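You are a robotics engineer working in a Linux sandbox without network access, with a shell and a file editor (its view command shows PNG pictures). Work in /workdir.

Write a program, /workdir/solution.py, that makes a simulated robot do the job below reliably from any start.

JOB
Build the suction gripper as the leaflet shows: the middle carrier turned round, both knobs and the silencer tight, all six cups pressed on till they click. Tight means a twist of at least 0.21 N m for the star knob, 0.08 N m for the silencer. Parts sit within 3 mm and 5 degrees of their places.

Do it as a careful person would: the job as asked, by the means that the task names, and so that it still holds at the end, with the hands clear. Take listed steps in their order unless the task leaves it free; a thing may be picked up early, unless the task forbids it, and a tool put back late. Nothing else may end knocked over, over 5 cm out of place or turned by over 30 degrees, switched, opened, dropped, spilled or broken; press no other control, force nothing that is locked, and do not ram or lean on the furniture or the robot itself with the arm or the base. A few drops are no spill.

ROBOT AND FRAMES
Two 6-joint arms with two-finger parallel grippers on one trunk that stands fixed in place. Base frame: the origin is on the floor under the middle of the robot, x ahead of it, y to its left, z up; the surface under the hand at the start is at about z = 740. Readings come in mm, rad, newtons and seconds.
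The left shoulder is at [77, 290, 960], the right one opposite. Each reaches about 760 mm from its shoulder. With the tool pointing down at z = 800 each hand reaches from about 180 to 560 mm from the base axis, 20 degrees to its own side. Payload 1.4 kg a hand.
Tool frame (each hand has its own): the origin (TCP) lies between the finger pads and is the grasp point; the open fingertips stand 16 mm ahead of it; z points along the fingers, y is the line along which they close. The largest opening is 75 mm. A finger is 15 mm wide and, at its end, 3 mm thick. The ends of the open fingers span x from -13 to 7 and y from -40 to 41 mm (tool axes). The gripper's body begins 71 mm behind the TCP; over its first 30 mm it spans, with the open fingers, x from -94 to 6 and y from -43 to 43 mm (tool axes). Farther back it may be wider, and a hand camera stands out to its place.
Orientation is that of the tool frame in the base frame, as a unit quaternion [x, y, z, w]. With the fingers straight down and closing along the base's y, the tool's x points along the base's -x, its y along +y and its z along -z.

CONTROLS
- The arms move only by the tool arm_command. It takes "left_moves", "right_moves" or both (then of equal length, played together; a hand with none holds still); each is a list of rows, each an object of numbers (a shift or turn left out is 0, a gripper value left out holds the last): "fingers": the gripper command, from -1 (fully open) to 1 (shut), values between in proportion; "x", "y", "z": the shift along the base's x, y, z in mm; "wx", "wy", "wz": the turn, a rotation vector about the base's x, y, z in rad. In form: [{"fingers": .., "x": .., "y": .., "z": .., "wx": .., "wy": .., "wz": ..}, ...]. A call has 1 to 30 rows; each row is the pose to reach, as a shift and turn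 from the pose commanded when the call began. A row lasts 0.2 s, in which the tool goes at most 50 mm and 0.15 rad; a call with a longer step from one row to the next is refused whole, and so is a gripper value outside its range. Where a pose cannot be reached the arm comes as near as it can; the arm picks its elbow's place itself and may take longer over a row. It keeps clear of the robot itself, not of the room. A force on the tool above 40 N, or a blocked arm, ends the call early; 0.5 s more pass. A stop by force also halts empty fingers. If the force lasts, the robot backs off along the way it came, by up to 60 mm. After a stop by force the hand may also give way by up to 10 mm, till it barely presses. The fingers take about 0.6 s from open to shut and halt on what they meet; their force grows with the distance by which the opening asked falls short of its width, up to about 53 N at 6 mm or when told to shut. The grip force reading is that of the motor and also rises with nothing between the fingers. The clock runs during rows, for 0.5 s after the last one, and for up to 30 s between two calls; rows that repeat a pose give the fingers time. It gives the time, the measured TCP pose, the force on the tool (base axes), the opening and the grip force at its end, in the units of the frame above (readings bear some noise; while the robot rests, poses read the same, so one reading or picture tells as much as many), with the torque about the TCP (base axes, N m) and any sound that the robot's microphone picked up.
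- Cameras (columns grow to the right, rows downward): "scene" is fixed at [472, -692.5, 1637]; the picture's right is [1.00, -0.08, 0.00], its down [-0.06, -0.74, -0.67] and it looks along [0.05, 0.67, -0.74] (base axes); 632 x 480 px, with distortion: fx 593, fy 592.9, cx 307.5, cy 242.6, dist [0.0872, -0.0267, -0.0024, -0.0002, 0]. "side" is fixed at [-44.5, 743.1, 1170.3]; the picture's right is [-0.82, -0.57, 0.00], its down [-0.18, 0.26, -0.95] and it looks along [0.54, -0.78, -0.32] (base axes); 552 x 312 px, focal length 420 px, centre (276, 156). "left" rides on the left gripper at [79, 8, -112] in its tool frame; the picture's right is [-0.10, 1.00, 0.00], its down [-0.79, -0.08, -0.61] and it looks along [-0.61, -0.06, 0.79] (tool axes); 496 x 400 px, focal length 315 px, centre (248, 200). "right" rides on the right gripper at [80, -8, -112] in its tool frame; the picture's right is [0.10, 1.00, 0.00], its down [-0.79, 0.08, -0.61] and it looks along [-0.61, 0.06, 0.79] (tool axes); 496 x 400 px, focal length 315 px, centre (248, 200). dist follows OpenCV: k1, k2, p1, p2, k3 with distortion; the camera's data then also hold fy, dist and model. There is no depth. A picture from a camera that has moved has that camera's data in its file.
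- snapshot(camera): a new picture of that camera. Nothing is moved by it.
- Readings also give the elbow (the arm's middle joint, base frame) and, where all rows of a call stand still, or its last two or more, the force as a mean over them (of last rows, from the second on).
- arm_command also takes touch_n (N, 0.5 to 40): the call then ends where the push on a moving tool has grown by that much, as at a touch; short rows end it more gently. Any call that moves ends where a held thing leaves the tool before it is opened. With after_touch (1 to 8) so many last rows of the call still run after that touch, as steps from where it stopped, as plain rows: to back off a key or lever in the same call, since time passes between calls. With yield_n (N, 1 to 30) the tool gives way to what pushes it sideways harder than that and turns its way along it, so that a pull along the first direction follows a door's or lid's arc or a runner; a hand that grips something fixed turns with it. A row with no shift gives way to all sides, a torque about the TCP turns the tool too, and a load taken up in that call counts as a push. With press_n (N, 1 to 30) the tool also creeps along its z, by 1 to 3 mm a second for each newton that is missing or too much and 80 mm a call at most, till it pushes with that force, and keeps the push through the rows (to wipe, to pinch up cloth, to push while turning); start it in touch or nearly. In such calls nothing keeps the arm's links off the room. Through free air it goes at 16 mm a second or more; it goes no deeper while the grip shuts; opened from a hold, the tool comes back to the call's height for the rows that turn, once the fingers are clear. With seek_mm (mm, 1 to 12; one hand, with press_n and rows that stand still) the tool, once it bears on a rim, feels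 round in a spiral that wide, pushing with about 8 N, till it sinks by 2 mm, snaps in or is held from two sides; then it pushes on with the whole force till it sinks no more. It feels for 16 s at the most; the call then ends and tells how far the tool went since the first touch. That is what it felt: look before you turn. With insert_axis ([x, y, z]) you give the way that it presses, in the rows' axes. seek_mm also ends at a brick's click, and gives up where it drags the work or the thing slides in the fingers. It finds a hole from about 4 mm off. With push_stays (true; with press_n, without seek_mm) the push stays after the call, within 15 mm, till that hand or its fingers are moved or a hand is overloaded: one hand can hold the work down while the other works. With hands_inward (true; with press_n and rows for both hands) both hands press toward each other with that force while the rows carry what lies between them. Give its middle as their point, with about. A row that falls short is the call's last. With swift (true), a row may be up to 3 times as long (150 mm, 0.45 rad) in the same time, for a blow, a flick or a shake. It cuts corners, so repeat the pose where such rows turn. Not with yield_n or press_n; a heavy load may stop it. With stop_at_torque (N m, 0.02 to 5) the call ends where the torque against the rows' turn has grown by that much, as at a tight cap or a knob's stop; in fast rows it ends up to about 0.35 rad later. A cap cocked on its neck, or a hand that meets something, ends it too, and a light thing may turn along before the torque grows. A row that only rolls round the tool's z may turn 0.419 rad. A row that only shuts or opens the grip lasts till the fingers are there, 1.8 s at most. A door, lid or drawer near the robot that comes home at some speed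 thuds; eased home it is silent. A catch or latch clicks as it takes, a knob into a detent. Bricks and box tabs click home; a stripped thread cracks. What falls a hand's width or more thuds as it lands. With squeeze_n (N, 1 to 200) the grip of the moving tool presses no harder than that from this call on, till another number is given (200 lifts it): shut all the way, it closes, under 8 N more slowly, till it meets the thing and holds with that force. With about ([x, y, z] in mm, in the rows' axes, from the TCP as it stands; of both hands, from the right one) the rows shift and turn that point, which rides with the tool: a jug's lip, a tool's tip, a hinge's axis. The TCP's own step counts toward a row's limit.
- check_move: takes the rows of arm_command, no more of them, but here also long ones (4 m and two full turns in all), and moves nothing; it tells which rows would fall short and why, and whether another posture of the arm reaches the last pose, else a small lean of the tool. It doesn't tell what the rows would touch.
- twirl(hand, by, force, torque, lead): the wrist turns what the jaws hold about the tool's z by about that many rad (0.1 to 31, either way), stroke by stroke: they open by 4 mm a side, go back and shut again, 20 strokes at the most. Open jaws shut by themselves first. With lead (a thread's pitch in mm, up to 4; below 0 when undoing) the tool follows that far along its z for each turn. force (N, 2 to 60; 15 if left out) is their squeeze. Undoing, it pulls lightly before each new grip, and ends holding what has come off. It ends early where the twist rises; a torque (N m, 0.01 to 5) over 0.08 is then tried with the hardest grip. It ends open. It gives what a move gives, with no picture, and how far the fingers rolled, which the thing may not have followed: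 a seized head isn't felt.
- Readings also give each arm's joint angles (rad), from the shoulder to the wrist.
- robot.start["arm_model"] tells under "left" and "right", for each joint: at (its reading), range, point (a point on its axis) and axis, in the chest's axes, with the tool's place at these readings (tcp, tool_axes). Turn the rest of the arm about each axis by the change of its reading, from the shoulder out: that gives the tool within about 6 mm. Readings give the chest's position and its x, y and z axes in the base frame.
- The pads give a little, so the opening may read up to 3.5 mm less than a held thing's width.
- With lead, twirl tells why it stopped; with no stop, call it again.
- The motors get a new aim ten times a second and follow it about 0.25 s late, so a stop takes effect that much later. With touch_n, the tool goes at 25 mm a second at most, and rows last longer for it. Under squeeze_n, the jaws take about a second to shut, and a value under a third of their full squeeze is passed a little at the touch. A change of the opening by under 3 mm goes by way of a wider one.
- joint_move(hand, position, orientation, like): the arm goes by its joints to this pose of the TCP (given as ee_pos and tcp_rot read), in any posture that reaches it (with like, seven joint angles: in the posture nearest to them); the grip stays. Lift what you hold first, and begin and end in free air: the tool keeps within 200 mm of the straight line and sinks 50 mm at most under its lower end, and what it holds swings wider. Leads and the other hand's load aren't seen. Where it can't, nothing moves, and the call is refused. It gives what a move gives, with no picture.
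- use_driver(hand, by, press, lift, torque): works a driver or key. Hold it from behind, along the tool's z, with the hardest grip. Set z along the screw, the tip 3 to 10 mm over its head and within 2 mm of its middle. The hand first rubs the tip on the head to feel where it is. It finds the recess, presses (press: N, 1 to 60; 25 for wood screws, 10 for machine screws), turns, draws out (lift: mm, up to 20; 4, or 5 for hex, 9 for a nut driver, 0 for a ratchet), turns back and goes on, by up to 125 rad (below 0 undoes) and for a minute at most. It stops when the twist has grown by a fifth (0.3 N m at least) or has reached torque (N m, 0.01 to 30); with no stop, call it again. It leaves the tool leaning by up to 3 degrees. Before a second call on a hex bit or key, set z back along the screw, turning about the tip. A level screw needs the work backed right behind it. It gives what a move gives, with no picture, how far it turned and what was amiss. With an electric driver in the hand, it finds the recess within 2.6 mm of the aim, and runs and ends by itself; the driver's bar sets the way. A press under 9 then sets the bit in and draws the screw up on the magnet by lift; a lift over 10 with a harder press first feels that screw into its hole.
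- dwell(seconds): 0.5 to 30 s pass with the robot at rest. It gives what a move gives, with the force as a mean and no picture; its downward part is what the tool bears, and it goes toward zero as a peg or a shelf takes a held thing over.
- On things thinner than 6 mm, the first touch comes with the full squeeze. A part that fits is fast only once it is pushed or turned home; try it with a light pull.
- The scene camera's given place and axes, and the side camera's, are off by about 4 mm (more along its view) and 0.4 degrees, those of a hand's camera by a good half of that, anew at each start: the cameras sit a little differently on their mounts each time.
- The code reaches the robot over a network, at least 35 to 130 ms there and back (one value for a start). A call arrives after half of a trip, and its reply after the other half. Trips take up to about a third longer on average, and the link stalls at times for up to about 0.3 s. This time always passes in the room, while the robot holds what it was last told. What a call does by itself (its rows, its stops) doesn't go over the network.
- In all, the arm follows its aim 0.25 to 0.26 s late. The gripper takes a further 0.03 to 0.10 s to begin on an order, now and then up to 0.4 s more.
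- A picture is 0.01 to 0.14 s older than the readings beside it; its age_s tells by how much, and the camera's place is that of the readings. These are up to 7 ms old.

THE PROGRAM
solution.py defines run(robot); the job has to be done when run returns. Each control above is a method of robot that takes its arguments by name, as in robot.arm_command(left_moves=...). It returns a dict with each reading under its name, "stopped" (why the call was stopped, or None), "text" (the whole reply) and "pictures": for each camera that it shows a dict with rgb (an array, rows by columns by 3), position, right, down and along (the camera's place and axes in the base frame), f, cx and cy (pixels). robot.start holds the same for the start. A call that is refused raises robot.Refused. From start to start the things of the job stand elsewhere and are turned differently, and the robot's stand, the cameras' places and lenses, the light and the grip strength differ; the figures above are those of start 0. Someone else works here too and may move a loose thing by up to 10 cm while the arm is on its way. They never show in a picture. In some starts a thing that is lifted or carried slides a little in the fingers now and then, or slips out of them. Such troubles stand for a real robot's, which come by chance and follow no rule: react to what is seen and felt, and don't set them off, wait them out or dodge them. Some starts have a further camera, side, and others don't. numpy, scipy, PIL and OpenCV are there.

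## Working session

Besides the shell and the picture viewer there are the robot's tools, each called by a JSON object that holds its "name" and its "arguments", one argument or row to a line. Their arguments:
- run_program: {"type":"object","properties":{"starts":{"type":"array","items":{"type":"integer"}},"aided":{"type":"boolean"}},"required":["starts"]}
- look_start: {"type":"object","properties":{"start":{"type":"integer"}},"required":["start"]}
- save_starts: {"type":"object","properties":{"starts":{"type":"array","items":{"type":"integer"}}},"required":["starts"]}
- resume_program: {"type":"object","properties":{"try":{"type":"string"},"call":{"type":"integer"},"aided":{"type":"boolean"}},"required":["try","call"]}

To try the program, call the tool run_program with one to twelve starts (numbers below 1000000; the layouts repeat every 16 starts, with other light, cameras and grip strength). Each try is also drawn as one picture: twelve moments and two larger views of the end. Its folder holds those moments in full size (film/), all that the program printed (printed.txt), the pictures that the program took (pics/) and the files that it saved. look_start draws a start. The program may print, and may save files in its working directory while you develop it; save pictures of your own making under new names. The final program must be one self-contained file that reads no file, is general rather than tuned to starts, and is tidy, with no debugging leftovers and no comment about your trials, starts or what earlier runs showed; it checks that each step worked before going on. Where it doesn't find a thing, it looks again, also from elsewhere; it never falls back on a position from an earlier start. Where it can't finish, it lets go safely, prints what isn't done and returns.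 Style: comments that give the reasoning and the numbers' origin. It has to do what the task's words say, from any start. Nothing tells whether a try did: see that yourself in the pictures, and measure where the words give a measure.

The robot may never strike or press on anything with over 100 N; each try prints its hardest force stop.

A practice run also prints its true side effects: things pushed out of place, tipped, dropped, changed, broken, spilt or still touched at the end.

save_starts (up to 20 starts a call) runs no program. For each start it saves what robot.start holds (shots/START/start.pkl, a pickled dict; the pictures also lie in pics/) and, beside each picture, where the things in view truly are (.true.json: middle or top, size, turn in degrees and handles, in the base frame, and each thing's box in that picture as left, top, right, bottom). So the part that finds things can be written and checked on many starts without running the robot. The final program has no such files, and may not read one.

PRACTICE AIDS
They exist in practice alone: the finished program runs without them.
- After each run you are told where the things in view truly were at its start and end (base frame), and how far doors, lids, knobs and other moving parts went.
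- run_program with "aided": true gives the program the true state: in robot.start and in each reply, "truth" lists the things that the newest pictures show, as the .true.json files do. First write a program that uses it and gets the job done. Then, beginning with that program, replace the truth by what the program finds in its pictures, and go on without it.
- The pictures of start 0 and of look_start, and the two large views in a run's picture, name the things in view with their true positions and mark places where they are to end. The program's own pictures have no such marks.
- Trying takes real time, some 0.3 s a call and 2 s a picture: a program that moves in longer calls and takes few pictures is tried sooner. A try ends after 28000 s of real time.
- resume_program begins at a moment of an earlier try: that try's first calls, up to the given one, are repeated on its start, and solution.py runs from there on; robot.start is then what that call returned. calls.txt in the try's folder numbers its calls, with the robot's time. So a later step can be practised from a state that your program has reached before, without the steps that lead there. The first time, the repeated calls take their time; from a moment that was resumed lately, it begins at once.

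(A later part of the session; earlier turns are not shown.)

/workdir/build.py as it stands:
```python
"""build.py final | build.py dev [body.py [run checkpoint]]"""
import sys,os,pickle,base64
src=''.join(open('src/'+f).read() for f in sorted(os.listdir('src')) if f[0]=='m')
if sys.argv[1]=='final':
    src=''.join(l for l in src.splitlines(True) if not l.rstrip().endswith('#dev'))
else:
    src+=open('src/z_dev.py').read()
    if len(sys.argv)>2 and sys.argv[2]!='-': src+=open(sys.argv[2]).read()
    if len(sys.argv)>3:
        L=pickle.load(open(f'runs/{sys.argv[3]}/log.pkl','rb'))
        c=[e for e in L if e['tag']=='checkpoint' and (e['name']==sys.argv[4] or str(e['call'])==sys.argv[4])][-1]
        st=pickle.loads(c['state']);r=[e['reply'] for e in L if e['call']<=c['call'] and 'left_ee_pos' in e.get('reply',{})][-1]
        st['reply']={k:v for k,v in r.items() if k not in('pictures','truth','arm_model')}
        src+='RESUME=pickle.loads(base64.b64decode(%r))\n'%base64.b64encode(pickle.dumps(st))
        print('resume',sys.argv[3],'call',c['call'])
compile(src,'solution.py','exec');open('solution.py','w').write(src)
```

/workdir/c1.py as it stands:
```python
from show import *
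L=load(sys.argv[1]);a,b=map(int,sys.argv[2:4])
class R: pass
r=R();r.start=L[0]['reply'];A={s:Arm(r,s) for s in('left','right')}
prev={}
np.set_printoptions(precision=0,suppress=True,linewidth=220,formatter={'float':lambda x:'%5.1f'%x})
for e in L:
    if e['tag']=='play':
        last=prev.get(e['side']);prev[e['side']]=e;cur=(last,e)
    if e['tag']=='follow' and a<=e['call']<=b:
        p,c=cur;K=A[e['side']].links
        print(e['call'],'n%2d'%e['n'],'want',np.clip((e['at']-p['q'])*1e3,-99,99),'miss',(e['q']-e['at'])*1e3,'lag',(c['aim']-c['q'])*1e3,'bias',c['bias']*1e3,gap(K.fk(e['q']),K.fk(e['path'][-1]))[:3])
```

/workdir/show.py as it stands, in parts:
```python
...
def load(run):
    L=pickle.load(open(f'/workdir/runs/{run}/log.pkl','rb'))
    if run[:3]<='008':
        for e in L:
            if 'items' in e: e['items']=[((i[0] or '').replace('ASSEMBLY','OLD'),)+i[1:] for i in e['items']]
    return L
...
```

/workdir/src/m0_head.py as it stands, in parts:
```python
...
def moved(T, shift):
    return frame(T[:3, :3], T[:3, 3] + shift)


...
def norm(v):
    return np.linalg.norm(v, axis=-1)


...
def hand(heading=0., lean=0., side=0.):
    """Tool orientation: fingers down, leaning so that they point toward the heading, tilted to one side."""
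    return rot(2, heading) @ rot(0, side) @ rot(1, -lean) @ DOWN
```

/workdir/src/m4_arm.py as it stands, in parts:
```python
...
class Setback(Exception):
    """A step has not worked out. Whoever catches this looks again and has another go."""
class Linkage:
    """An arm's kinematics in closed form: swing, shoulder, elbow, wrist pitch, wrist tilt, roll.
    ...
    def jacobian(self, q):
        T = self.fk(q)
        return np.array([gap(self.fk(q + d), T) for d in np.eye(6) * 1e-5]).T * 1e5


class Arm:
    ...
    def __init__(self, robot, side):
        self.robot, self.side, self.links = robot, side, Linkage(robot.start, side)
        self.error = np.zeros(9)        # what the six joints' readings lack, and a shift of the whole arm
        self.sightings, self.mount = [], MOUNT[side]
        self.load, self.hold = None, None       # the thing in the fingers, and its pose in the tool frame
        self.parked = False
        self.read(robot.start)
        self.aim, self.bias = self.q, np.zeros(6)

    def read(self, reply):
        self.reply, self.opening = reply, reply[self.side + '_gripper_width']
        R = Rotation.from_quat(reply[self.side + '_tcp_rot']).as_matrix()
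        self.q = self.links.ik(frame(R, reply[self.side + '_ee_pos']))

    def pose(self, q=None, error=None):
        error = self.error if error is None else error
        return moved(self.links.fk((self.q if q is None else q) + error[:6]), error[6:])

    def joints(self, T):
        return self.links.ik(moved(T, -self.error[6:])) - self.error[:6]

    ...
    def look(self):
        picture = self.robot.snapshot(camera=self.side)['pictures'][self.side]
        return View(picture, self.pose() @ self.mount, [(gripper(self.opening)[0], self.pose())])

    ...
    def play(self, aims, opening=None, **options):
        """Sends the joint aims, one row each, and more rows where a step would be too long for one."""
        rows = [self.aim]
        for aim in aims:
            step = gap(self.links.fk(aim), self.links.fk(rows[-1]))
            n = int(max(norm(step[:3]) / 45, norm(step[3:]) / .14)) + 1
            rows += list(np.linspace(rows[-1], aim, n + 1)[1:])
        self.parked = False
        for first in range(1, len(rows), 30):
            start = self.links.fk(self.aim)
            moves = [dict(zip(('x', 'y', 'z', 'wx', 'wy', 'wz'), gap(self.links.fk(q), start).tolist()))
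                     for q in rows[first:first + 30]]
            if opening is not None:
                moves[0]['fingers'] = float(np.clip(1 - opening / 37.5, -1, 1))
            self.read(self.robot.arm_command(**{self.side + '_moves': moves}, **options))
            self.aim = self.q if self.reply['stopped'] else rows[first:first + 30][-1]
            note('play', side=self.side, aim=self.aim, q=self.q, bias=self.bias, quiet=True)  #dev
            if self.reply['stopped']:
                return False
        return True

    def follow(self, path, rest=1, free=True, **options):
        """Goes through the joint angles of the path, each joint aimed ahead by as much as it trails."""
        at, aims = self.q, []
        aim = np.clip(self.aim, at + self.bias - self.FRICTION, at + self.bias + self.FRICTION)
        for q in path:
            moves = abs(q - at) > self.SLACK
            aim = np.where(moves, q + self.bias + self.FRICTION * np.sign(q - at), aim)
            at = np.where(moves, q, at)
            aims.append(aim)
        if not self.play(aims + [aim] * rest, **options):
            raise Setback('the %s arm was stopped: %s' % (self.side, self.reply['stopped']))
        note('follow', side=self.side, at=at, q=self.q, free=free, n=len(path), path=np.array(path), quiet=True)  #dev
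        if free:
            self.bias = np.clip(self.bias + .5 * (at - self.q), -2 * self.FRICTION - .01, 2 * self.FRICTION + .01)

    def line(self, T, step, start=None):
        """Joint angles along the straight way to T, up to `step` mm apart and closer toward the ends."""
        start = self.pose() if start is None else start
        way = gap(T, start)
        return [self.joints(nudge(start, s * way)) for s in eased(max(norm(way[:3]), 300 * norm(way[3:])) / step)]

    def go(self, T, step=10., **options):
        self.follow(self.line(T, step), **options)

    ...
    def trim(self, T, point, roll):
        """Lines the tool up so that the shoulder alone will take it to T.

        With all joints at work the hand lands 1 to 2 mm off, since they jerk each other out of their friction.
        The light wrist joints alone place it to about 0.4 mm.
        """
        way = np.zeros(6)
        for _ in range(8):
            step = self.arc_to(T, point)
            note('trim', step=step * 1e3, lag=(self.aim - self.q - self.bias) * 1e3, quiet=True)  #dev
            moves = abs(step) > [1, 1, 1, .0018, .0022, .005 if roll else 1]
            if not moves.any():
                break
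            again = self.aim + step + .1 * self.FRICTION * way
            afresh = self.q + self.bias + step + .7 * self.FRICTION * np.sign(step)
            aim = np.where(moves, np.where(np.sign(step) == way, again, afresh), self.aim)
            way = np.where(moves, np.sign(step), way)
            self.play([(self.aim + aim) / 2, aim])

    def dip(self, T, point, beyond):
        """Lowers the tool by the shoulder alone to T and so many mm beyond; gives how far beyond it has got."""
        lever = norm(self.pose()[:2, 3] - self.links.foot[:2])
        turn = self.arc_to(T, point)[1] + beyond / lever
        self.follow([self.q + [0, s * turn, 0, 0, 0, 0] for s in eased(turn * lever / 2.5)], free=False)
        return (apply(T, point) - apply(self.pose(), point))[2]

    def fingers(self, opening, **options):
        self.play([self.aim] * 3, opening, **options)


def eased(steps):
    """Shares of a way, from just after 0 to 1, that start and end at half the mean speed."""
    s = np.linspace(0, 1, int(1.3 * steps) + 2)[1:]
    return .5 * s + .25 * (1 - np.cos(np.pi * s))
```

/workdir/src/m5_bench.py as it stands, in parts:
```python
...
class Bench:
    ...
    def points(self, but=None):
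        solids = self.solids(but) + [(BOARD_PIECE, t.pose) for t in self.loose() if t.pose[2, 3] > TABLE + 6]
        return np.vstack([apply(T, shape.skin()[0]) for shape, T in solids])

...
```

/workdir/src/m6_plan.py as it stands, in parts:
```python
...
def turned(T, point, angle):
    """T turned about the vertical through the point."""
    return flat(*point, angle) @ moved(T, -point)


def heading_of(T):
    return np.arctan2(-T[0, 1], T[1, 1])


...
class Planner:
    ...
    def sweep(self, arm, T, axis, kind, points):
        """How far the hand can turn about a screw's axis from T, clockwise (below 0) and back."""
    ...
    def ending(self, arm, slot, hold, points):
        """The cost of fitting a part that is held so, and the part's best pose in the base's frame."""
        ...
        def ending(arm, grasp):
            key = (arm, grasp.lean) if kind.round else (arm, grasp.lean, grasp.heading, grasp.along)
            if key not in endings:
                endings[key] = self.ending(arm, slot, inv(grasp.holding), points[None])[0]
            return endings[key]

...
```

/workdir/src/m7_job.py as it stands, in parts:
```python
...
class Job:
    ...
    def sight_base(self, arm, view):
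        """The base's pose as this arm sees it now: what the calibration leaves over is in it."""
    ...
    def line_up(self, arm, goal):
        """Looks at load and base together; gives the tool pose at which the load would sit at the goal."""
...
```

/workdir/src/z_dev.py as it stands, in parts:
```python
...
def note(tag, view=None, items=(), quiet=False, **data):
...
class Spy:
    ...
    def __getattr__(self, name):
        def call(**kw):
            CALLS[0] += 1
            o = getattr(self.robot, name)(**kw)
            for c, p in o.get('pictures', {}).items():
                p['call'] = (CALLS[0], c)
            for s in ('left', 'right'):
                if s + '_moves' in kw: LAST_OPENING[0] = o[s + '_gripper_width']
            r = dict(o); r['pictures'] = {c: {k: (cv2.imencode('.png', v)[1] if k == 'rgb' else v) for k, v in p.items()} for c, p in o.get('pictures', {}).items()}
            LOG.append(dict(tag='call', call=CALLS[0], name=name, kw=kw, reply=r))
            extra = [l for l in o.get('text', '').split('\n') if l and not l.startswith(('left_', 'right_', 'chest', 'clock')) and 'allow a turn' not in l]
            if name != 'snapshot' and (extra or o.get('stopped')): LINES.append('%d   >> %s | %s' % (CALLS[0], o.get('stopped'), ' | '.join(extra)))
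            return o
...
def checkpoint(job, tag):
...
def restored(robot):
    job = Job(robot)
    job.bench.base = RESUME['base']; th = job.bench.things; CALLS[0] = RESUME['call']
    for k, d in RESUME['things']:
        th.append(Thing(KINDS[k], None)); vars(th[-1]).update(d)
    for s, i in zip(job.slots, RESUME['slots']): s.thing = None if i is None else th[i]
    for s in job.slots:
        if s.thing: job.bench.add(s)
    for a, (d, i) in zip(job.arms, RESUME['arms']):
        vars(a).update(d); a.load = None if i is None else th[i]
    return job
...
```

View /workdir/v/a.png

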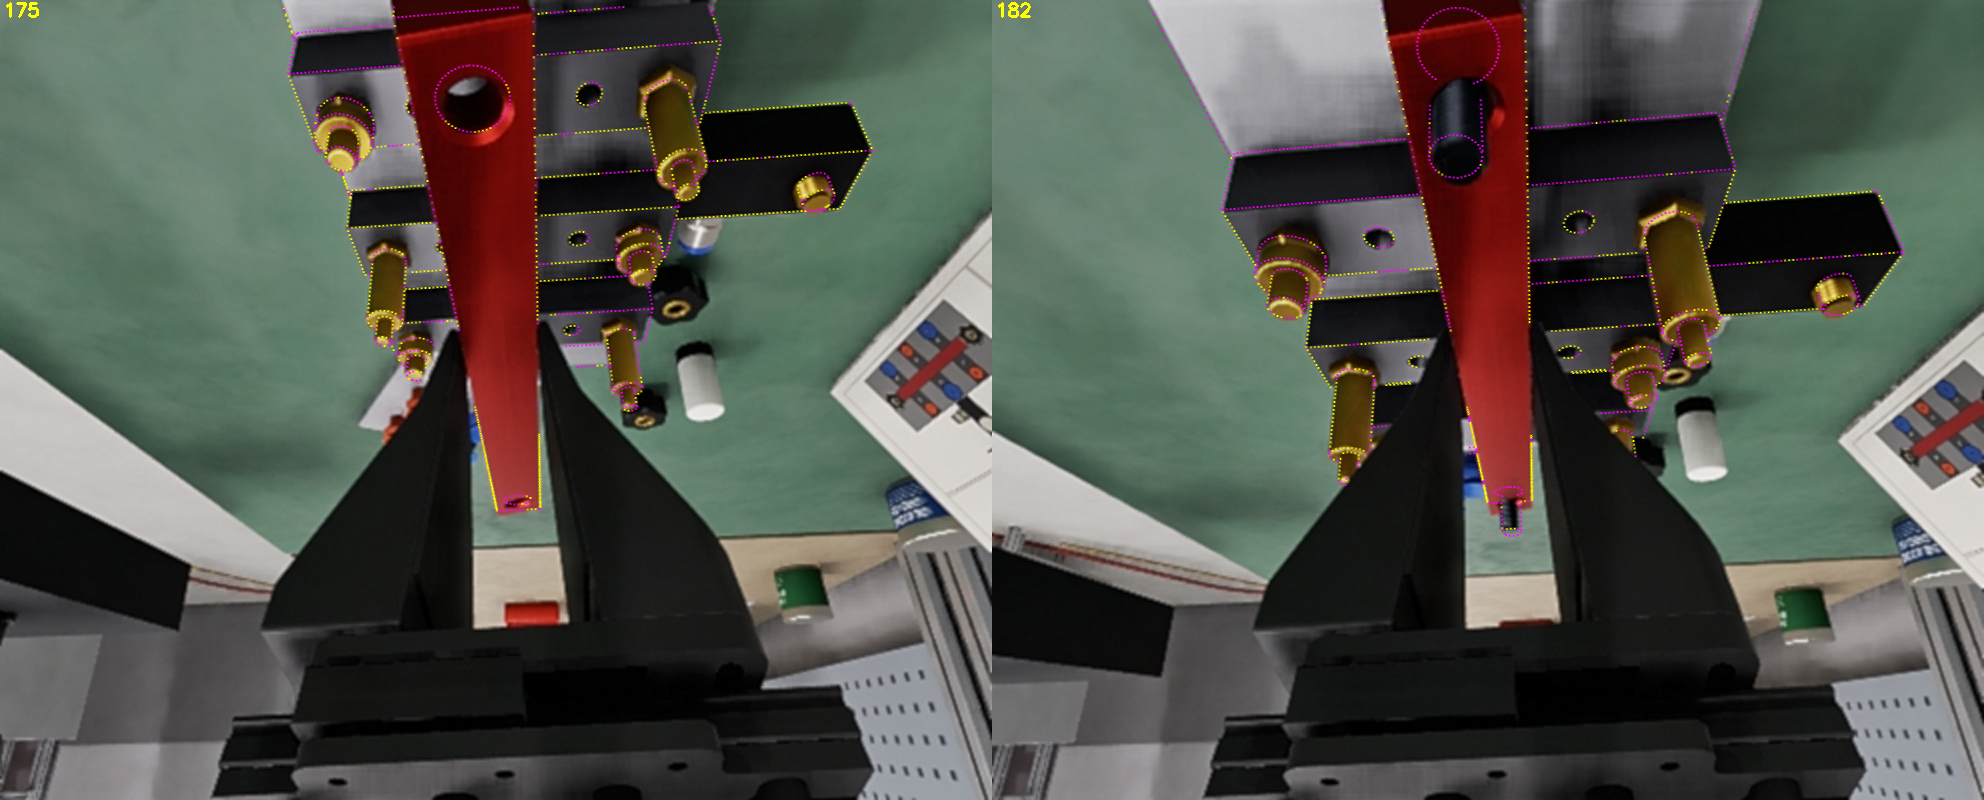

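```bash
cd /workdir; export OMP_NUM_THREADS=1; python3 - <<'E'
s=open('src/m4_arm.py').read()
s=s.replace("self.aim, self.bias = self.q, np.zeros(6)","self.aim = self.q       # where the motors are aimed, less the sag")
s=s.replace("aim=self.aim, q=self.q, bias=self.bias, quiet=True","aim=self.aim, q=self.q, quiet=True")
a=s.index("    def follow(");b=s.index("    def line(")
s=s[:a]+'''    def leading(self, path):
        """Aims for the path's joint angles, each joint aimed ahead by as much as it trails; and where they end."""
        at, aims = self.q, []
        aim = np.clip(self.aim, at - self.FRICTION, at + self.FRICTION)
        for q in path:
            moves = abs(q - at) > self.SLACK
            aim = np.where(moves, q + self.FRICTION * np.sign(q - at), aim)
            at = np.where(moves, q, at)
            aims.append(aim)
        return aims, at

    def follow(self, path, rest=1, free=True, **options):
        """Goes through the joint angles of the path. In free air, what it ends short by mends the reckoning."""
        aims, end = self.leading(path)
        if not self.play(aims + aims[-1:] * rest, **options):
            raise Setback('the %s arm was stopped: %s' % (self.side, self.reply['stopped']))
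        note('follow', side=self.side, at=end, q=self.q, free=free, n=len(path), path=np.array(path), quiet=True)  #dev
        if free:
            short = end - self.q
            self.aim = self.aim - short + np.clip(short, -.012, .012) / 2       # small misses are half chance

'''+s[b:]
s=s.replace("lag=(self.aim - self.q - self.bias) * 1e3","lag=(self.aim - self.q) * 1e3").replace("afresh = self.q + self.bias + step","afresh = self.q + step")
open('src/m4_arm.py','w').write(s)
s=open('src/z_dev.py').read()
s=s.replace("        vars(a).update(d); a.load","        d['aim'] = d['aim'] - d.pop('bias', 0); vars(a).update(d); a.load")
s=s.replace("if name != 'snapshot' and (extra","if name != 'snapshot' and name != 'check_move' and (extra")
s+='''def tru(arm, name, near=None):
    ts = [t for t in arm.reply.get('truth', []) if t['name'] == name]
    near = arm.pose()[:3, 3] if near is None else near
    t = min(ts, key=lambda t: norm(near - t['centre']), default=None)
    return t and '%s yaw %d tilt %d' % (t['centre'], t['yaw'], t['tilt'])
def feel(arm, tag, name):
    r, s = arm.reply, arm.side
    note(tag, t=r['clock'], p=arm.pose()[:3, 3], head=heading_of(arm.pose()) / DEG, lag=(arm.aim - arm.q) * 1e3, F=r[s + '_ft_force'], M=str(r[s + '_ft_torque']), w=arm.opening, true=tru(arm, name))
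'''
open('src/z_dev.py','w').write(s)
s=open('c1.py').read()
s=s.replace("'bias',c['bias']*1e3,","").replace("p,c=cur;","p,c=cur;p=p or c;")
open('c1.py','w').write(s)
E
cat > b2.py <<'E'
def body(robot):
    job=restored(robot);slot=job.slots[4];arm=job.arms[1];N='star knob'
    cost,goal=job.planner.ending(arm,slot,arm.hold,job.bench.points())
    T=job.line_up(arm,goal)
    q=arm.joints(moved(T,UP*(slot.rise+3)));arm.go(arm.pose(q-[0,.012,0,0,0,0]),step=4.)
    T=job.line_up(arm,goal);touching,tip=moved(T,UP*slot.rise),arm.hold[:3,3]
    arm.trim(touching,tip,False);feel(arm,'trimmed',N)
    arm.dip(touching,tip,5.);feel(arm,'dipped',N)
    job.line_up(arm,goal)
    arm.play([arm.aim]*3,press_n=8,seek_mm=5,insert_axis=[0,0,-1]);feel(arm,'sought',N)
    job.line_up(arm,goal);checkpoint(job,'sought')
    axis=(arm.pose()@arm.hold)[:3,3];T=arm.pose();arm.aim=arm.q
    lo,hi=job.planner.sweep(arm,T,axis,KNOBS,job.bench.points()[job.bench.points()[:,2]>830]);note('sweep',lo=lo/DEG,hi=hi/DEG)
    lo=max(lo,-60*DEG)
    for a in np.linspace(0,lo,5)[1:]:
        now=heading_of(arm.pose())-heading_of(T)
        arm.follow([arm.joints(moved(turned(T,axis,b),-UP*8)) for b in np.linspace(now,a,4)[1:]],free=False);feel(arm,'turn',N)
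    job.line_up(arm,goal)
    arm.go(moved(arm.pose(),UP*12),free=False);feel(arm,'pulled',N)
    job.line_up(arm,goal)
E
python3 build.py dev b2.py 008_start9 'above right knob'
```

```text
resume 008_start9 call 195
```

{"name": "resume_program", "arguments": {
  "try": "008_start9",
  "call": 195,
  "aided": true
}}

```text
start 9: the program ran to its end; ended at 408 s after 21 calls; force stops 0; side effects: grip knob is still touched; picture: runs/009_start9/film.png
truly, at the start (base frame, mm): cup carrier middle [359.0, 170.0, 766.0], turned -35.0 degrees; cup carrier middle [419.0, 284.0, 766.0], turned -1.0 degrees; cup carrier middle [521.0, 210.0, 766.0], turned 26.0 degrees; clamp bar middle [666.0, 213.0, 746.0], turned -78.0 degrees; large suction cup middle [498.0, -164.0, 762.0], turned -120.0 degrees; small suction cup middle [457.0, -140.0, 759.0], turned -120.0 degrees; large suction cup middle [475.0, -203.0, 762.0], turned -120.0 degrees; small suction cup middle [434.0, -179.0, 759.0], turned -120.0 degrees; large suction cup middle [453.0, -242.0, 762.0], turned -120.0 degrees; small suction cup middle [411.0, -218.0, 759.0], turned -120.0 degrees; star knob middle [583.0, -87.0, 751.0], turned -75.0 degrees; star knob middle [586.0, -219.0, 751.0], turned -57.0 degrees; silencer middle [611.0, -164.0, 762.0], turned -125.0 degrees; peg board middle [455.0, -191.0, 748.0], turned -120.0 degrees
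truly, at the end (base frame, mm): cup carrier middle [500.0, 30.0, 826.0], turned -180.0 degrees; cup carrier middle [500.0, -21.0, 826.0], turned 0.0 degrees; cup carrier middle [500.0, 80.0, 826.0], turned 1.0 degrees; clamp bar middle [500.0, 29.0, 822.0], turned -90.0 degrees; large suction cup middle [498.0, -164.0, 762.0], turned -120.0 degrees; small suction cup middle [457.0, -140.0, 759.0], turned -120.0 degrees; large suction cup middle [475.0, -203.0, 762.0], turned -120.0 degrees; small suction cup middle [434.0, -179.0, 759.0], turned -120.0 degrees; large suction cup middle [453.0, -242.0, 762.0], turned -120.0 degrees; small suction cup middle [411.0, -218.0, 759.0], turned -120.0 degrees; star knob middle [583.0, -87.0, 751.0], turned -75.0 degrees; star knob middle [500.0, -60.0, 846.0], turned -58.0 degrees; silencer middle [611.0, -164.0, 762.0], turned -125.0 degrees; peg board middle [455.0, -191.0, 748.0], turned -120.0 degrees; gripper leaflet middle [821.0, -14.0, 873.0], turned -92.0 degrees
calls 216 real 301 s
```

```bash
cd /workdir; cat runs/009_start9/lines.txt; cat runs/009_start9/calls.txt | tail -25 | cut -c1-150; head -5 runs/009_start9/calls.txt | cut -c1-150
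```

```text
196 in hand (0.73 157 0.44) gap=[ 1.3 -0.  -0.4  0.5  0.4  0.6]
196 base (0.77 1518 0.00) gap=[ 0.4  2.7 -2.3  0.3  0.1  0.3]
196 off  off=[-4.3 -3.9 35.9 -0.5  0.7  0. ]
198 in hand (0.74 162 0.47) gap=[-0.3  0.1  0.3 -0.3 -0.3  0. ]
198 base (0.74 1425 0.00) gap=[ 0.2  2.7 -3.   0.  -0.3  0.5]
198 off  off=[-3.3 -2.  14.7  0.3  0.4  0. ]
205 trimmed  t=378.00 p=[499.3 -56.4 861. ] head=28.69 lag=[  2.2  16.8   6.1 -10.2 -10.5   5.5] F=[ 0.6 -0.9 -0.2] M=[0.02, 0.07, -0.01] w=28.70 true=[497.0, -61.0, 855.0] yaw -1 tilt 2
206 dipped  t=379.60 p=[500.  -56.2 858.7] head=28.67 lag=[ 1.9 25.5  7.1 -6.  -6.   5.5] F=[-2.  -0.7  0.8] M=[0.01, 0.07, 0.0] w=28.70 true=[498.0, -60.0, 853.0] yaw -1 tilt 2
207 in hand (0.73 160 0.46) gap=[ 0.   0.  -0.   0.   0.1  0.1]
207 base (0.74 1442 0.00) gap=[ 0.7  2.1 -3.3 -0.1 -0.3  0.2]
207 off  off=[ 0.7  1.2 12.4  0.7 -0.3  0. ]
208   >> None | the right tool went since the first touch: [0.1, 0.0, -0.3]
208 sought  t=398.60 p=[503.5 -58.1 850.8] head=28.53 lag=[ 4.7  2.2 18.7  0.4  4.2  1.6] F=[ 1.4  2.8 13.4] M=[-0.22, 0.18, -0.11] w=28.70 true=[500.0, -60.0, 846.0] yaw -1 tilt 0
209 in hand (0.71 155 0.52) gap=[-0.5  0.2 -0.  -0.6 -1.8  0.6]
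209 base (0.76 1449 0.00) gap=[ 2.4  0.  -4.5 -0.1 -0.3  0. ]
209 off  off=[ 3.1  1.7  5.8  1.6 -1.6  0. ]
209 == sought  (289 s)
209 sweep  lo=-80.00 hi=85.00
210 turn  t=401.30 p=[503.6 -58.5 850.1] head=15.19 lag=[  5.   35.  -14.2   7.5 -14.9 -36.9] F=[-8.4 -2.9 14.4] M=[-0.4, -0.08, 0.06] w=28.40 true=[500.0, -60.0, 846.0] yaw -15 tilt 0
211 turn  t=402.70 p=[503.9 -59.  850. ] head=0.38 lag=[  6.3  38.6 -21.9  15.6 -12.7 -42.6] F=[-6.1 -2.  15.7] M=[-0.32, -0.06, 0.08] w=28.40 true=[500.0, -60.0, 846.0] yaw -29 tilt 0
212 turn  t=404.20 p=[503.6 -59.5 849.9] head=-14.33 lag=[  7.2  45.3 -35.   25.9 -11.4 -49.5] F=[-7.1 -3.3 13.9] M=[-0.21, 0.16, 0.09] w=28.40 true=[500.0, -60.0, 846.0] yaw -44 tilt 0
213 turn  t=405.70 p=[503.6 -60.1 849.9] head=-29.70 lag=[  8.1  45.4 -35.6  23.1  -6.1 -44.8] F=[-9.4 -5.  12.4] M=[0.14, -0.26, 0.05] w=28.40 true=[500.0, -60.0, 846.0] yaw -59 tilt 0
214 in hand (0.72 156 0.43) gap=[ 0.1  0.1 -0.2 -0.1  0.7 -0.4]
214 base (0.75 1170 0.00) gap=[ 2.4 -0.9 -5.1 -0.1 -0.3  0. ]
214 off  off=[ 3.4 -1.2  5.6 -0.6 -1.8 -0. ]
215 pulled  t=408.00 p=[503.7 -60.6 851.5] head=-28.69 lag=[  4.2  -5.5 -74.2  74.2  -7.6 -25.9] F=[2.3 3.3 6.2] M=[-0.26, 0.15, 0.03] w=28.40 true=[500.0, -60.0, 846.0] yaw -58 tilt 0
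216 in hand (0.72 157 0.42) gap=[ 0.1 -0.1 -0.2  0.3  0.3  0.1]
216 base (0.74 1154 0.00) gap=[ 2.7 -1.4 -3.5 -0.1 -0.4  0. ]
216 off  off=[ 3.2 -1.1  5.7 -0.5 -1.7  0. ]
192 358.0 s arm_command
193 360.1 s arm_command
194 360.2 s snapshot
195 365.2 s arm_command
196 366.2 s snapshot
197 369.3 s arm_command
198 369.4 s snapshot
199 371.7 s arm_command
200 372.7 s arm_command
201 373.8 s arm_command
202 374.8 s arm_command
203 375.9 s arm_command
204 376.9 s arm_command
205 378.0 s arm_command
206 379.6 s arm_command
207 379.8 s snapshot
208 398.6 s arm_command
209 398.8 s snapshot
210 401.3 s arm_command
211 402.7 s arm_command
212 404.2 s arm_command
213 405.7 s arm_command
214 405.8 s snapshot
215 408.0 s arm_command
216 408.1 s snapshot
1 2.1 s joint_move
2 3.1 s joint_move
3 3.2 s snapshot
4 15.0 s snapshot
5 20.8 s arm_command
```

```bash
cd /workdir; export OMP_NUM_THREADS=1; cat > f1.py <<'E'
from show import *
np.set_printoptions(precision=2,suppress=True,linewidth=220)
for run in ['008_start0','008_start2','008_start9']:
  L=load(run)
  class R: pass
  r=R();r.start=L[0]['reply'];calls={e['call']:e for e in L if e['tag']=='call'}
  for side in('left',):
    K=Linkage(r.start,side);lag=[];tau=[];tf=[];Q=[];FM=[];X=[]
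    for e in L:
        if e['tag']=='play' and e['side']==side:
            rep=calls[e['call']]['reply'];J=K.jacobian(e['q']);F=np.array(rep[side+'_ft_force']);M=np.array(rep[side+'_ft_torque'])
            Js=J.copy();Js[:3]/=1000
            lag.append(e['aim']-e['q']);tau.append(Js.T@np.r_[F,M]);tf.append(Js[:3].T@F);Q.append(e['q']);FM.append(np.r_[F,M]);X.append(Js)
    lag,tau,tf,Q,FM,X=map(np.array,(lag,tau,tf,Q,FM,X));print(run,side,len(lag))
    A=np.c_[lag,np.ones(len(lag))]
    for j in range(6):
        c,*_=np.linalg.lstsq(A,tau[:,j],rcond=None);print(j,c,'std %.3f res %.3f'%(tau[:,j].std(),(tau[:,j]-A@c).std()),'lag std %.4f'%lag[:,j].std())
E
python3 f1.py
```

```text
008_start0 left 131
0 [-15.58  -0.13   3.65   3.53  -4.57   7.38   0.04] std 0.304 res 0.295 lag std 0.0026
1 [ 13.6  -28.81 -44.16   4.01   0.89  12.96   0.21] std 0.868 res 0.627 lag std 0.0138
2 [ -6.45  -4.13 -68.6   -8.97   3.28  16.33   0.22] std 1.159 res 0.983 lag std 0.0094
3 [ -9.44  10.81 -42.41 -10.08   3.45   7.21   0.13] std 0.837 res 0.727 lag std 0.0141
4 [-0.26 -1.23  0.35  1.26 -5.56  4.53  0.01] std 0.120 res 0.109 lag std 0.0074
5 [-6.68  0.28  1.51  0.28 -0.14 -4.7  -0.01] std 0.104 res 0.099 lag std 0.0053
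008_start2 left 108
0 [-50.23   4.26  -5.19   0.34  -1.92 -10.64   0.01] std 0.342 res 0.315 lag std 0.0026
1 [-25.68 -23.52 -64.21   1.63  -1.46 -13.63   0.2 ] std 0.971 res 0.690 lag std 0.0161
2 [-17.86  17.43 -88.71  -5.    -3.3  -17.17   0.25] std 1.370 res 1.094 lag std 0.0089
3 [-12.76  29.04 -49.84  -1.6   -3.28 -13.87   0.18] std 1.064 res 0.836 lag std 0.0108
4 [-19.46   2.54  -1.28  -0.4   -4.84  -0.99  -0.02] std 0.119 res 0.101 lag std 0.0078
5 [ 4.94 -3.46  4.62  0.3   0.94 -2.57 -0.02] std 0.126 res 0.105 lag std 0.0044
008_start9 left 130
0 [-26.39   1.79  -4.46  -2.85  -3.76   8.72  -0.08] std 0.289 res 0.270 lag std 0.0035
1 [-20.03 -32.5  -62.52 -11.18   1.31   7.21  -0.09] std 0.892 res 0.487 lag std 0.0170
2 [-14.26   0.66 -96.56 -26.9    6.55  23.87  -0.24] std 1.012 res 0.749 lag std 0.0085
3 [ -1.63  14.82 -56.12 -19.31   6.67  20.81  -0.16] std 0.687 res 0.509 lag std 0.0106
4 [-8.86  1.35 -2.2  -1.03 -4.57  4.63 -0.04] std 0.112 res 0.101 lag std 0.0086
5 [-6.68 -1.19  0.24  0.87 -0.65 -5.8   0.01] std 0.102 res 0.094 lag std 0.0050
```

```bash
cd /workdir; export OMP_NUM_THREADS=1; cat >> f1.py <<'E'
    print('force only')
    for j in range(6):
        y=tf[:,j] if j<3 else np.einsum('ki,ki->k',X[:,3:,j],FM[:,3:])
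        c,*_=np.linalg.lstsq(A,y,rcond=None);print(j,c,'std %.3f res %.3f'%(y.std(),(y-A@c).std()))
    print('wrench from K lag')
    W=np.array([np.linalg.solve(x.T,-np.array([80,80,80,10,10,10])*l) for x,l in zip(X,lag)])
    for j in range(6):
        B=np.c_[W,np.ones(len(W))];c,*_=np.linalg.lstsq(B,FM[:,j],rcond=None);print(j,c,'std %.3f res %.3f'%(FM[:,j].std(),(FM[:,j]-B@c).std()))
    break
  break
E
python3 f1.py;  python3 - <<'E'
import pickle
L=pickle.load(open('/workdir/runs/009_start9/log.pkl','rb'))
for e in L:
    if e['tag']=='call' and e['call'] in (208,): print(e['reply']['text'])
E
```

```text
008_start0 left 131
0 [-15.58  -0.13   3.65   3.53  -4.57   7.38   0.04] std 0.304 res 0.295 lag std 0.0026
1 [ 13.6  -28.81 -44.16   4.01   0.89  12.96   0.21] std 0.868 res 0.627 lag std 0.0138
2 [ -6.45  -4.13 -68.6   -8.97   3.28  16.33   0.22] std 1.159 res 0.983 lag std 0.0094
3 [ -9.44  10.81 -42.41 -10.08   3.45   7.21   0.13] std 0.837 res 0.727 lag std 0.0141
4 [-0.26 -1.23  0.35  1.26 -5.56  4.53  0.01] std 0.120 res 0.109 lag std 0.0074
5 [-6.68  0.28  1.51  0.28 -0.14 -4.7  -0.01] std 0.104 res 0.099 lag std 0.0053
force only
0 [-14.31  -0.3    4.45   4.18  -3.03  12.22   0.05] std 0.310 res 0.298
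1 [ 17.15 -30.34 -45.9    6.45   1.83  14.56   0.2 ] std 0.926 res 0.661
2 [ -2.9   -5.66 -70.34  -6.53   4.22  17.93   0.21] std 1.208 res 1.021
3 [-3.55  1.53  1.74 -2.44 -0.94 -1.61  0.01] std 0.080 res 0.060
4 [-0.69  0.51 -0.66 -0.98 -4.28 -0.16 -0.01] std 0.052 res 0.041
5 [-2.11 -0.04 -0.49 -0.18  0.03 -5.28 -0.  ] std 0.041 res 0.032
wrench from K lag
0 [ 1.35 -0.33  0.32 -0.98 -4.97  1.56 -0.47] std 3.220 res 2.783
1 [-0.34  0.45 -0.14  0.54  1.63 -0.8   0.37] std 1.751 res 1.513
2 [-0.12  0.15  0.55  0.7   0.13  1.48 -0.38] std 1.812 res 0.918
3 [ 0.    0.05  0.    0.21 -0.01  0.06 -0.01] std 0.056 res 0.043
4 [-0.03 -0.01  0.01 -0.03  0.13  0.06  0.01] std 0.075 res 0.060
5 [ 0.01  0.02 -0.    0.08 -0.03  0.04 -0.  ] std 0.044 res 0.042
clock: 398.6
left_ee_pos: [242.3, 459.8, 988.8]
left_tcp_rot: [-0.007, 0.999, 0.031, 0.037]
left_ft_force: [1.3, 1.9, 0.3]
left_mean force: [1.75, 1.13, 0.47]
left_ft_torque: [-0.01, -0.04, -0.03]
left_gripper_width: 32.1
left_finger_force: 0.1
left_joint angles: [-0.613, -0.068, 0.0, 1.847, 1.267, 1.578, -0.597]
left_elbow: [58.7, 302.9, 1220.8]
right_ee_pos: [503.8, -61.7, 852.4]
right_tcp_rot: [-0.23, 0.962, 0.032, 0.146]
right_ft_force: [1.4, 2.8, 13.4]
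right_mean force: [-2.91, -2.38, 10.03]
right_ft_torque: [-0.22, 0.18, -0.11]
right_gripper_width: 28.7
right_finger_force: 51.3
right_joint angles: [0.496, 0.887, 0.0, 1.051, 0.906, 1.583, 0.023]
right_elbow: [256.8, -194.1, 1129.0]
right joints allow a turn about the tool's z of: [2.094, -2.094]
the right tool went since the first touch: [0.1, 0.0, -0.3]
chest position: [-0.3, -0.1, 960.1]
chest axes: [[1.0, 0.0, 0.0003], [0.0, 1.0, 0.0], [-0.0003, 0.0, 1.0]]
```

```bash
cd /workdir; export OMP_NUM_THREADS=1; python3 - <<'E'
s=open('src/m4_arm.py').read()
s=s.replace('''    def fingers(self, opening, **options):''','''    def giving(self, q, point):
        """How far each joint gives way per newton with which a point of the tool bears down."""
        J = self.links.jacobian(q + self.error[:6])
        return -(J[2] + np.cross(J[3:].T, self.pose(q)[:3, :3] @ point)[:, 2]) / self.STIFFNESS

    def bear(self, T, point, force, shake=0., rows=8, **options):
        """Bears straight down toward T. A plain aim below T would bend the soft wrist and push sideways too.

        A shake (mm at the fingertips) circles the wrist's aim, so that a part slides off a chamfer.
        """
        q = self.joints(T)
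        give = force * self.giving(q, point)
        aim = q + give + self.FRICTION * np.clip((q + give - self.q) / self.FRICTION, -1, 1)
        circles = [aim + shake * np.array([0, 0, 0, np.cos(a) / 240, np.sin(a) / 170, 0]) for a in np.arange(12) * np.pi / 3]
        return self.play(list(np.linspace(self.aim, aim, rows + 1)[1:]) + circles * (shake > 0) + [aim] * 2, **options)

    def relax(self, **options):
        """Takes all pressure off the hand."""
        self.play(list(np.linspace(self.aim, self.q, 3)[1:]), **options)

    def fingers(self, opening, **options):''')
open('src/m4_arm.py','w').write(s)
E
cat > b2.py <<'E'
def body(robot):
    job=restored(robot);slot=job.slots[4];arm=job.arms[1];N='star knob'
    cost,goal=job.planner.ending(arm,slot,arm.hold,job.bench.points())
    T=job.line_up(arm,goal)
    q=arm.joints(moved(T,UP*(slot.rise+3)));arm.go(arm.pose(q-[0,.012,0,0,0,0]),step=4.)
    T=job.line_up(arm,goal);touching,tip=moved(T,UP*slot.rise),arm.hold[:3,3]
    arm.trim(touching,tip,False);feel(arm,'trimmed',N)
    arm.dip(touching,tip,5.);feel(arm,'dipped',N)
    for f,sh in((4,0),(8,0),(8,6),(8,12)):
        arm.bear(moved(touching,-UP*6),tip,f,sh);feel(arm,'bear %d %d'%(f,sh),N);note('q',dq=(arm.q-arm.joints(touching))*1e3,mean=arm.reply.get('right_mean force'))
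    arm.relax();feel(arm,'relaxed',N)
    job.line_up(arm,goal);checkpoint(job,'on')
    axis=(arm.pose()@arm.hold)[:3,3];T=moved(arm.pose(),-UP*2)
    now=0.;lo,hi=-60*DEG,60*DEG
    for k in range(40):
        path=[arm.joints(turned(T,axis,a)) for a in np.linspace(now,lo,int((now-lo)/(.1))+1)[1:]]
        aims,end=arm.leading(path);aims=[a+4*arm.giving(q,tip) for a,q in zip(aims,path)]
        done=arm.play(aims+aims[-1:],stop_at_torque=.25);feel(arm,'turned',N)
        if not done: break
        arm.relax();arm.play([arm.aim],48)
        now=hi;arm.follow([arm.joints(turned(T,axis,a)) for a in lo+(hi-lo)*eased(12)]);feel(arm,'back',N)
        if k%4==0: job.sight_base(arm,arm.look())
        arm.play([arm.aim],0);checkpoint(job,'stroke %d'%k)
    job.line_up(arm,goal);checkpoint(job,'tight')
    arm.play([arm.aim]*3);feel(arm,'still',N)
    arm.play([arm.aim]*3,48);feel(arm,'open',N);job.sight_base(arm,arm.look())
    arm.go(moved(arm.pose(),UP*30));feel(arm,'up',N)
E
sed -i "s/    job.line_up(arm,goal);checkpoint(job,'on')/    job.line_up(arm,goal);checkpoint(job,'on');TR=True/; s/;feel(arm,'turned',N)/;arm.look();feel(arm,'turned',N)/" b2.py
python3 build.py dev b2.py 008_start9 'above right knob'
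```

```text
resume 008_start9 call 195
```

{"name": "resume_program", "arguments": {
  "try": "008_start9",
  "call": 195,
  "aided": true
}}

```text
start 9: the program ran to its end; ended at 997 s after 264 calls; force stops 0; side effects: none; picture: runs/010_start9/film.png
truly, at the start (base frame, mm): cup carrier middle [359.0, 170.0, 766.0], turned -35.0 degrees; cup carrier middle [419.0, 284.0, 766.0], turned -1.0 degrees; cup carrier middle [521.0, 210.0, 766.0], turned 26.0 degrees; clamp bar middle [666.0, 213.0, 746.0], turned -78.0 degrees; large suction cup middle [498.0, -164.0, 762.0], turned -120.0 degrees; small suction cup middle [457.0, -140.0, 759.0], turned -120.0 degrees; large suction cup middle [475.0, -203.0, 762.0], turned -120.0 degrees; small suction cup middle [434.0, -179.0, 759.0], turned -120.0 degrees; large suction cup middle [453.0, -242.0, 762.0], turned -120.0 degrees; small suction cup middle [411.0, -218.0, 759.0], turned -120.0 degrees; star knob middle [583.0, -87.0, 751.0], turned -75.0 degrees; star knob middle [586.0, -219.0, 751.0], turned -57.0 degrees; silencer middle [611.0, -164.0, 762.0], turned -125.0 degrees; peg board middle [455.0, -191.0, 748.0], turned -120.0 degrees
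truly, at the end (base frame, mm): cup carrier middle [500.0, 30.0, 826.0], turned -180.0 degrees; cup carrier middle [500.0, -21.0, 826.0], turned 0.0 degrees; cup carrier middle [500.0, 80.0, 826.0], turned 1.0 degrees; clamp bar middle [500.0, 29.0, 822.0], turned -90.0 degrees; large suction cup middle [498.0, -165.0, 762.0], turned -120.0 degrees; small suction cup middle [456.0, -140.0, 759.0], turned -123.0 degrees; large suction cup middle [475.0, -203.0, 762.0], turned -120.0 degrees; small suction cup middle [434.0, -179.0, 759.0], turned -120.0 degrees; large suction cup middle [453.0, -242.0, 762.0], turned -120.0 degrees; small suction cup middle [411.0, -218.0, 759.0], turned -120.0 degrees; star knob middle [583.0, -87.0, 751.0], turned -75.0 degrees; star knob middle [440.0, -102.0, 756.0], turned -146.0 degrees; silencer middle [611.0, -164.0, 762.0], turned -125.0 degrees; peg board middle [455.0, -191.0, 748.0], turned -120.0 degrees; gripper leaflet middle [821.0, -14.0, 873.0], turned -92.0 degrees
Traceback (most recent call last):
  File "solution.py", line 1315, in run
    try: body(Spy(robot))
         ~~~~^^^^^^^^^^^^
  File "solution.py", line 1352, in body
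    job.line_up(arm,goal);checkpoint(job,'tight')
    ~~~~~~~~~~~^^^^^^^^^^
  File "solution.py", line 1199, in line_up
    self.in_hand(arm, view)
    ~~~~~~~~~~~~^^^^^^^^^^^
  File "solution.py", line 1124, in in_hand
    raise Setback('the %s is not seen in the fingers' % kind.name)
<run_path>.Setback: the star knob is not seen in the fingers

calls 459 real 390 s
```

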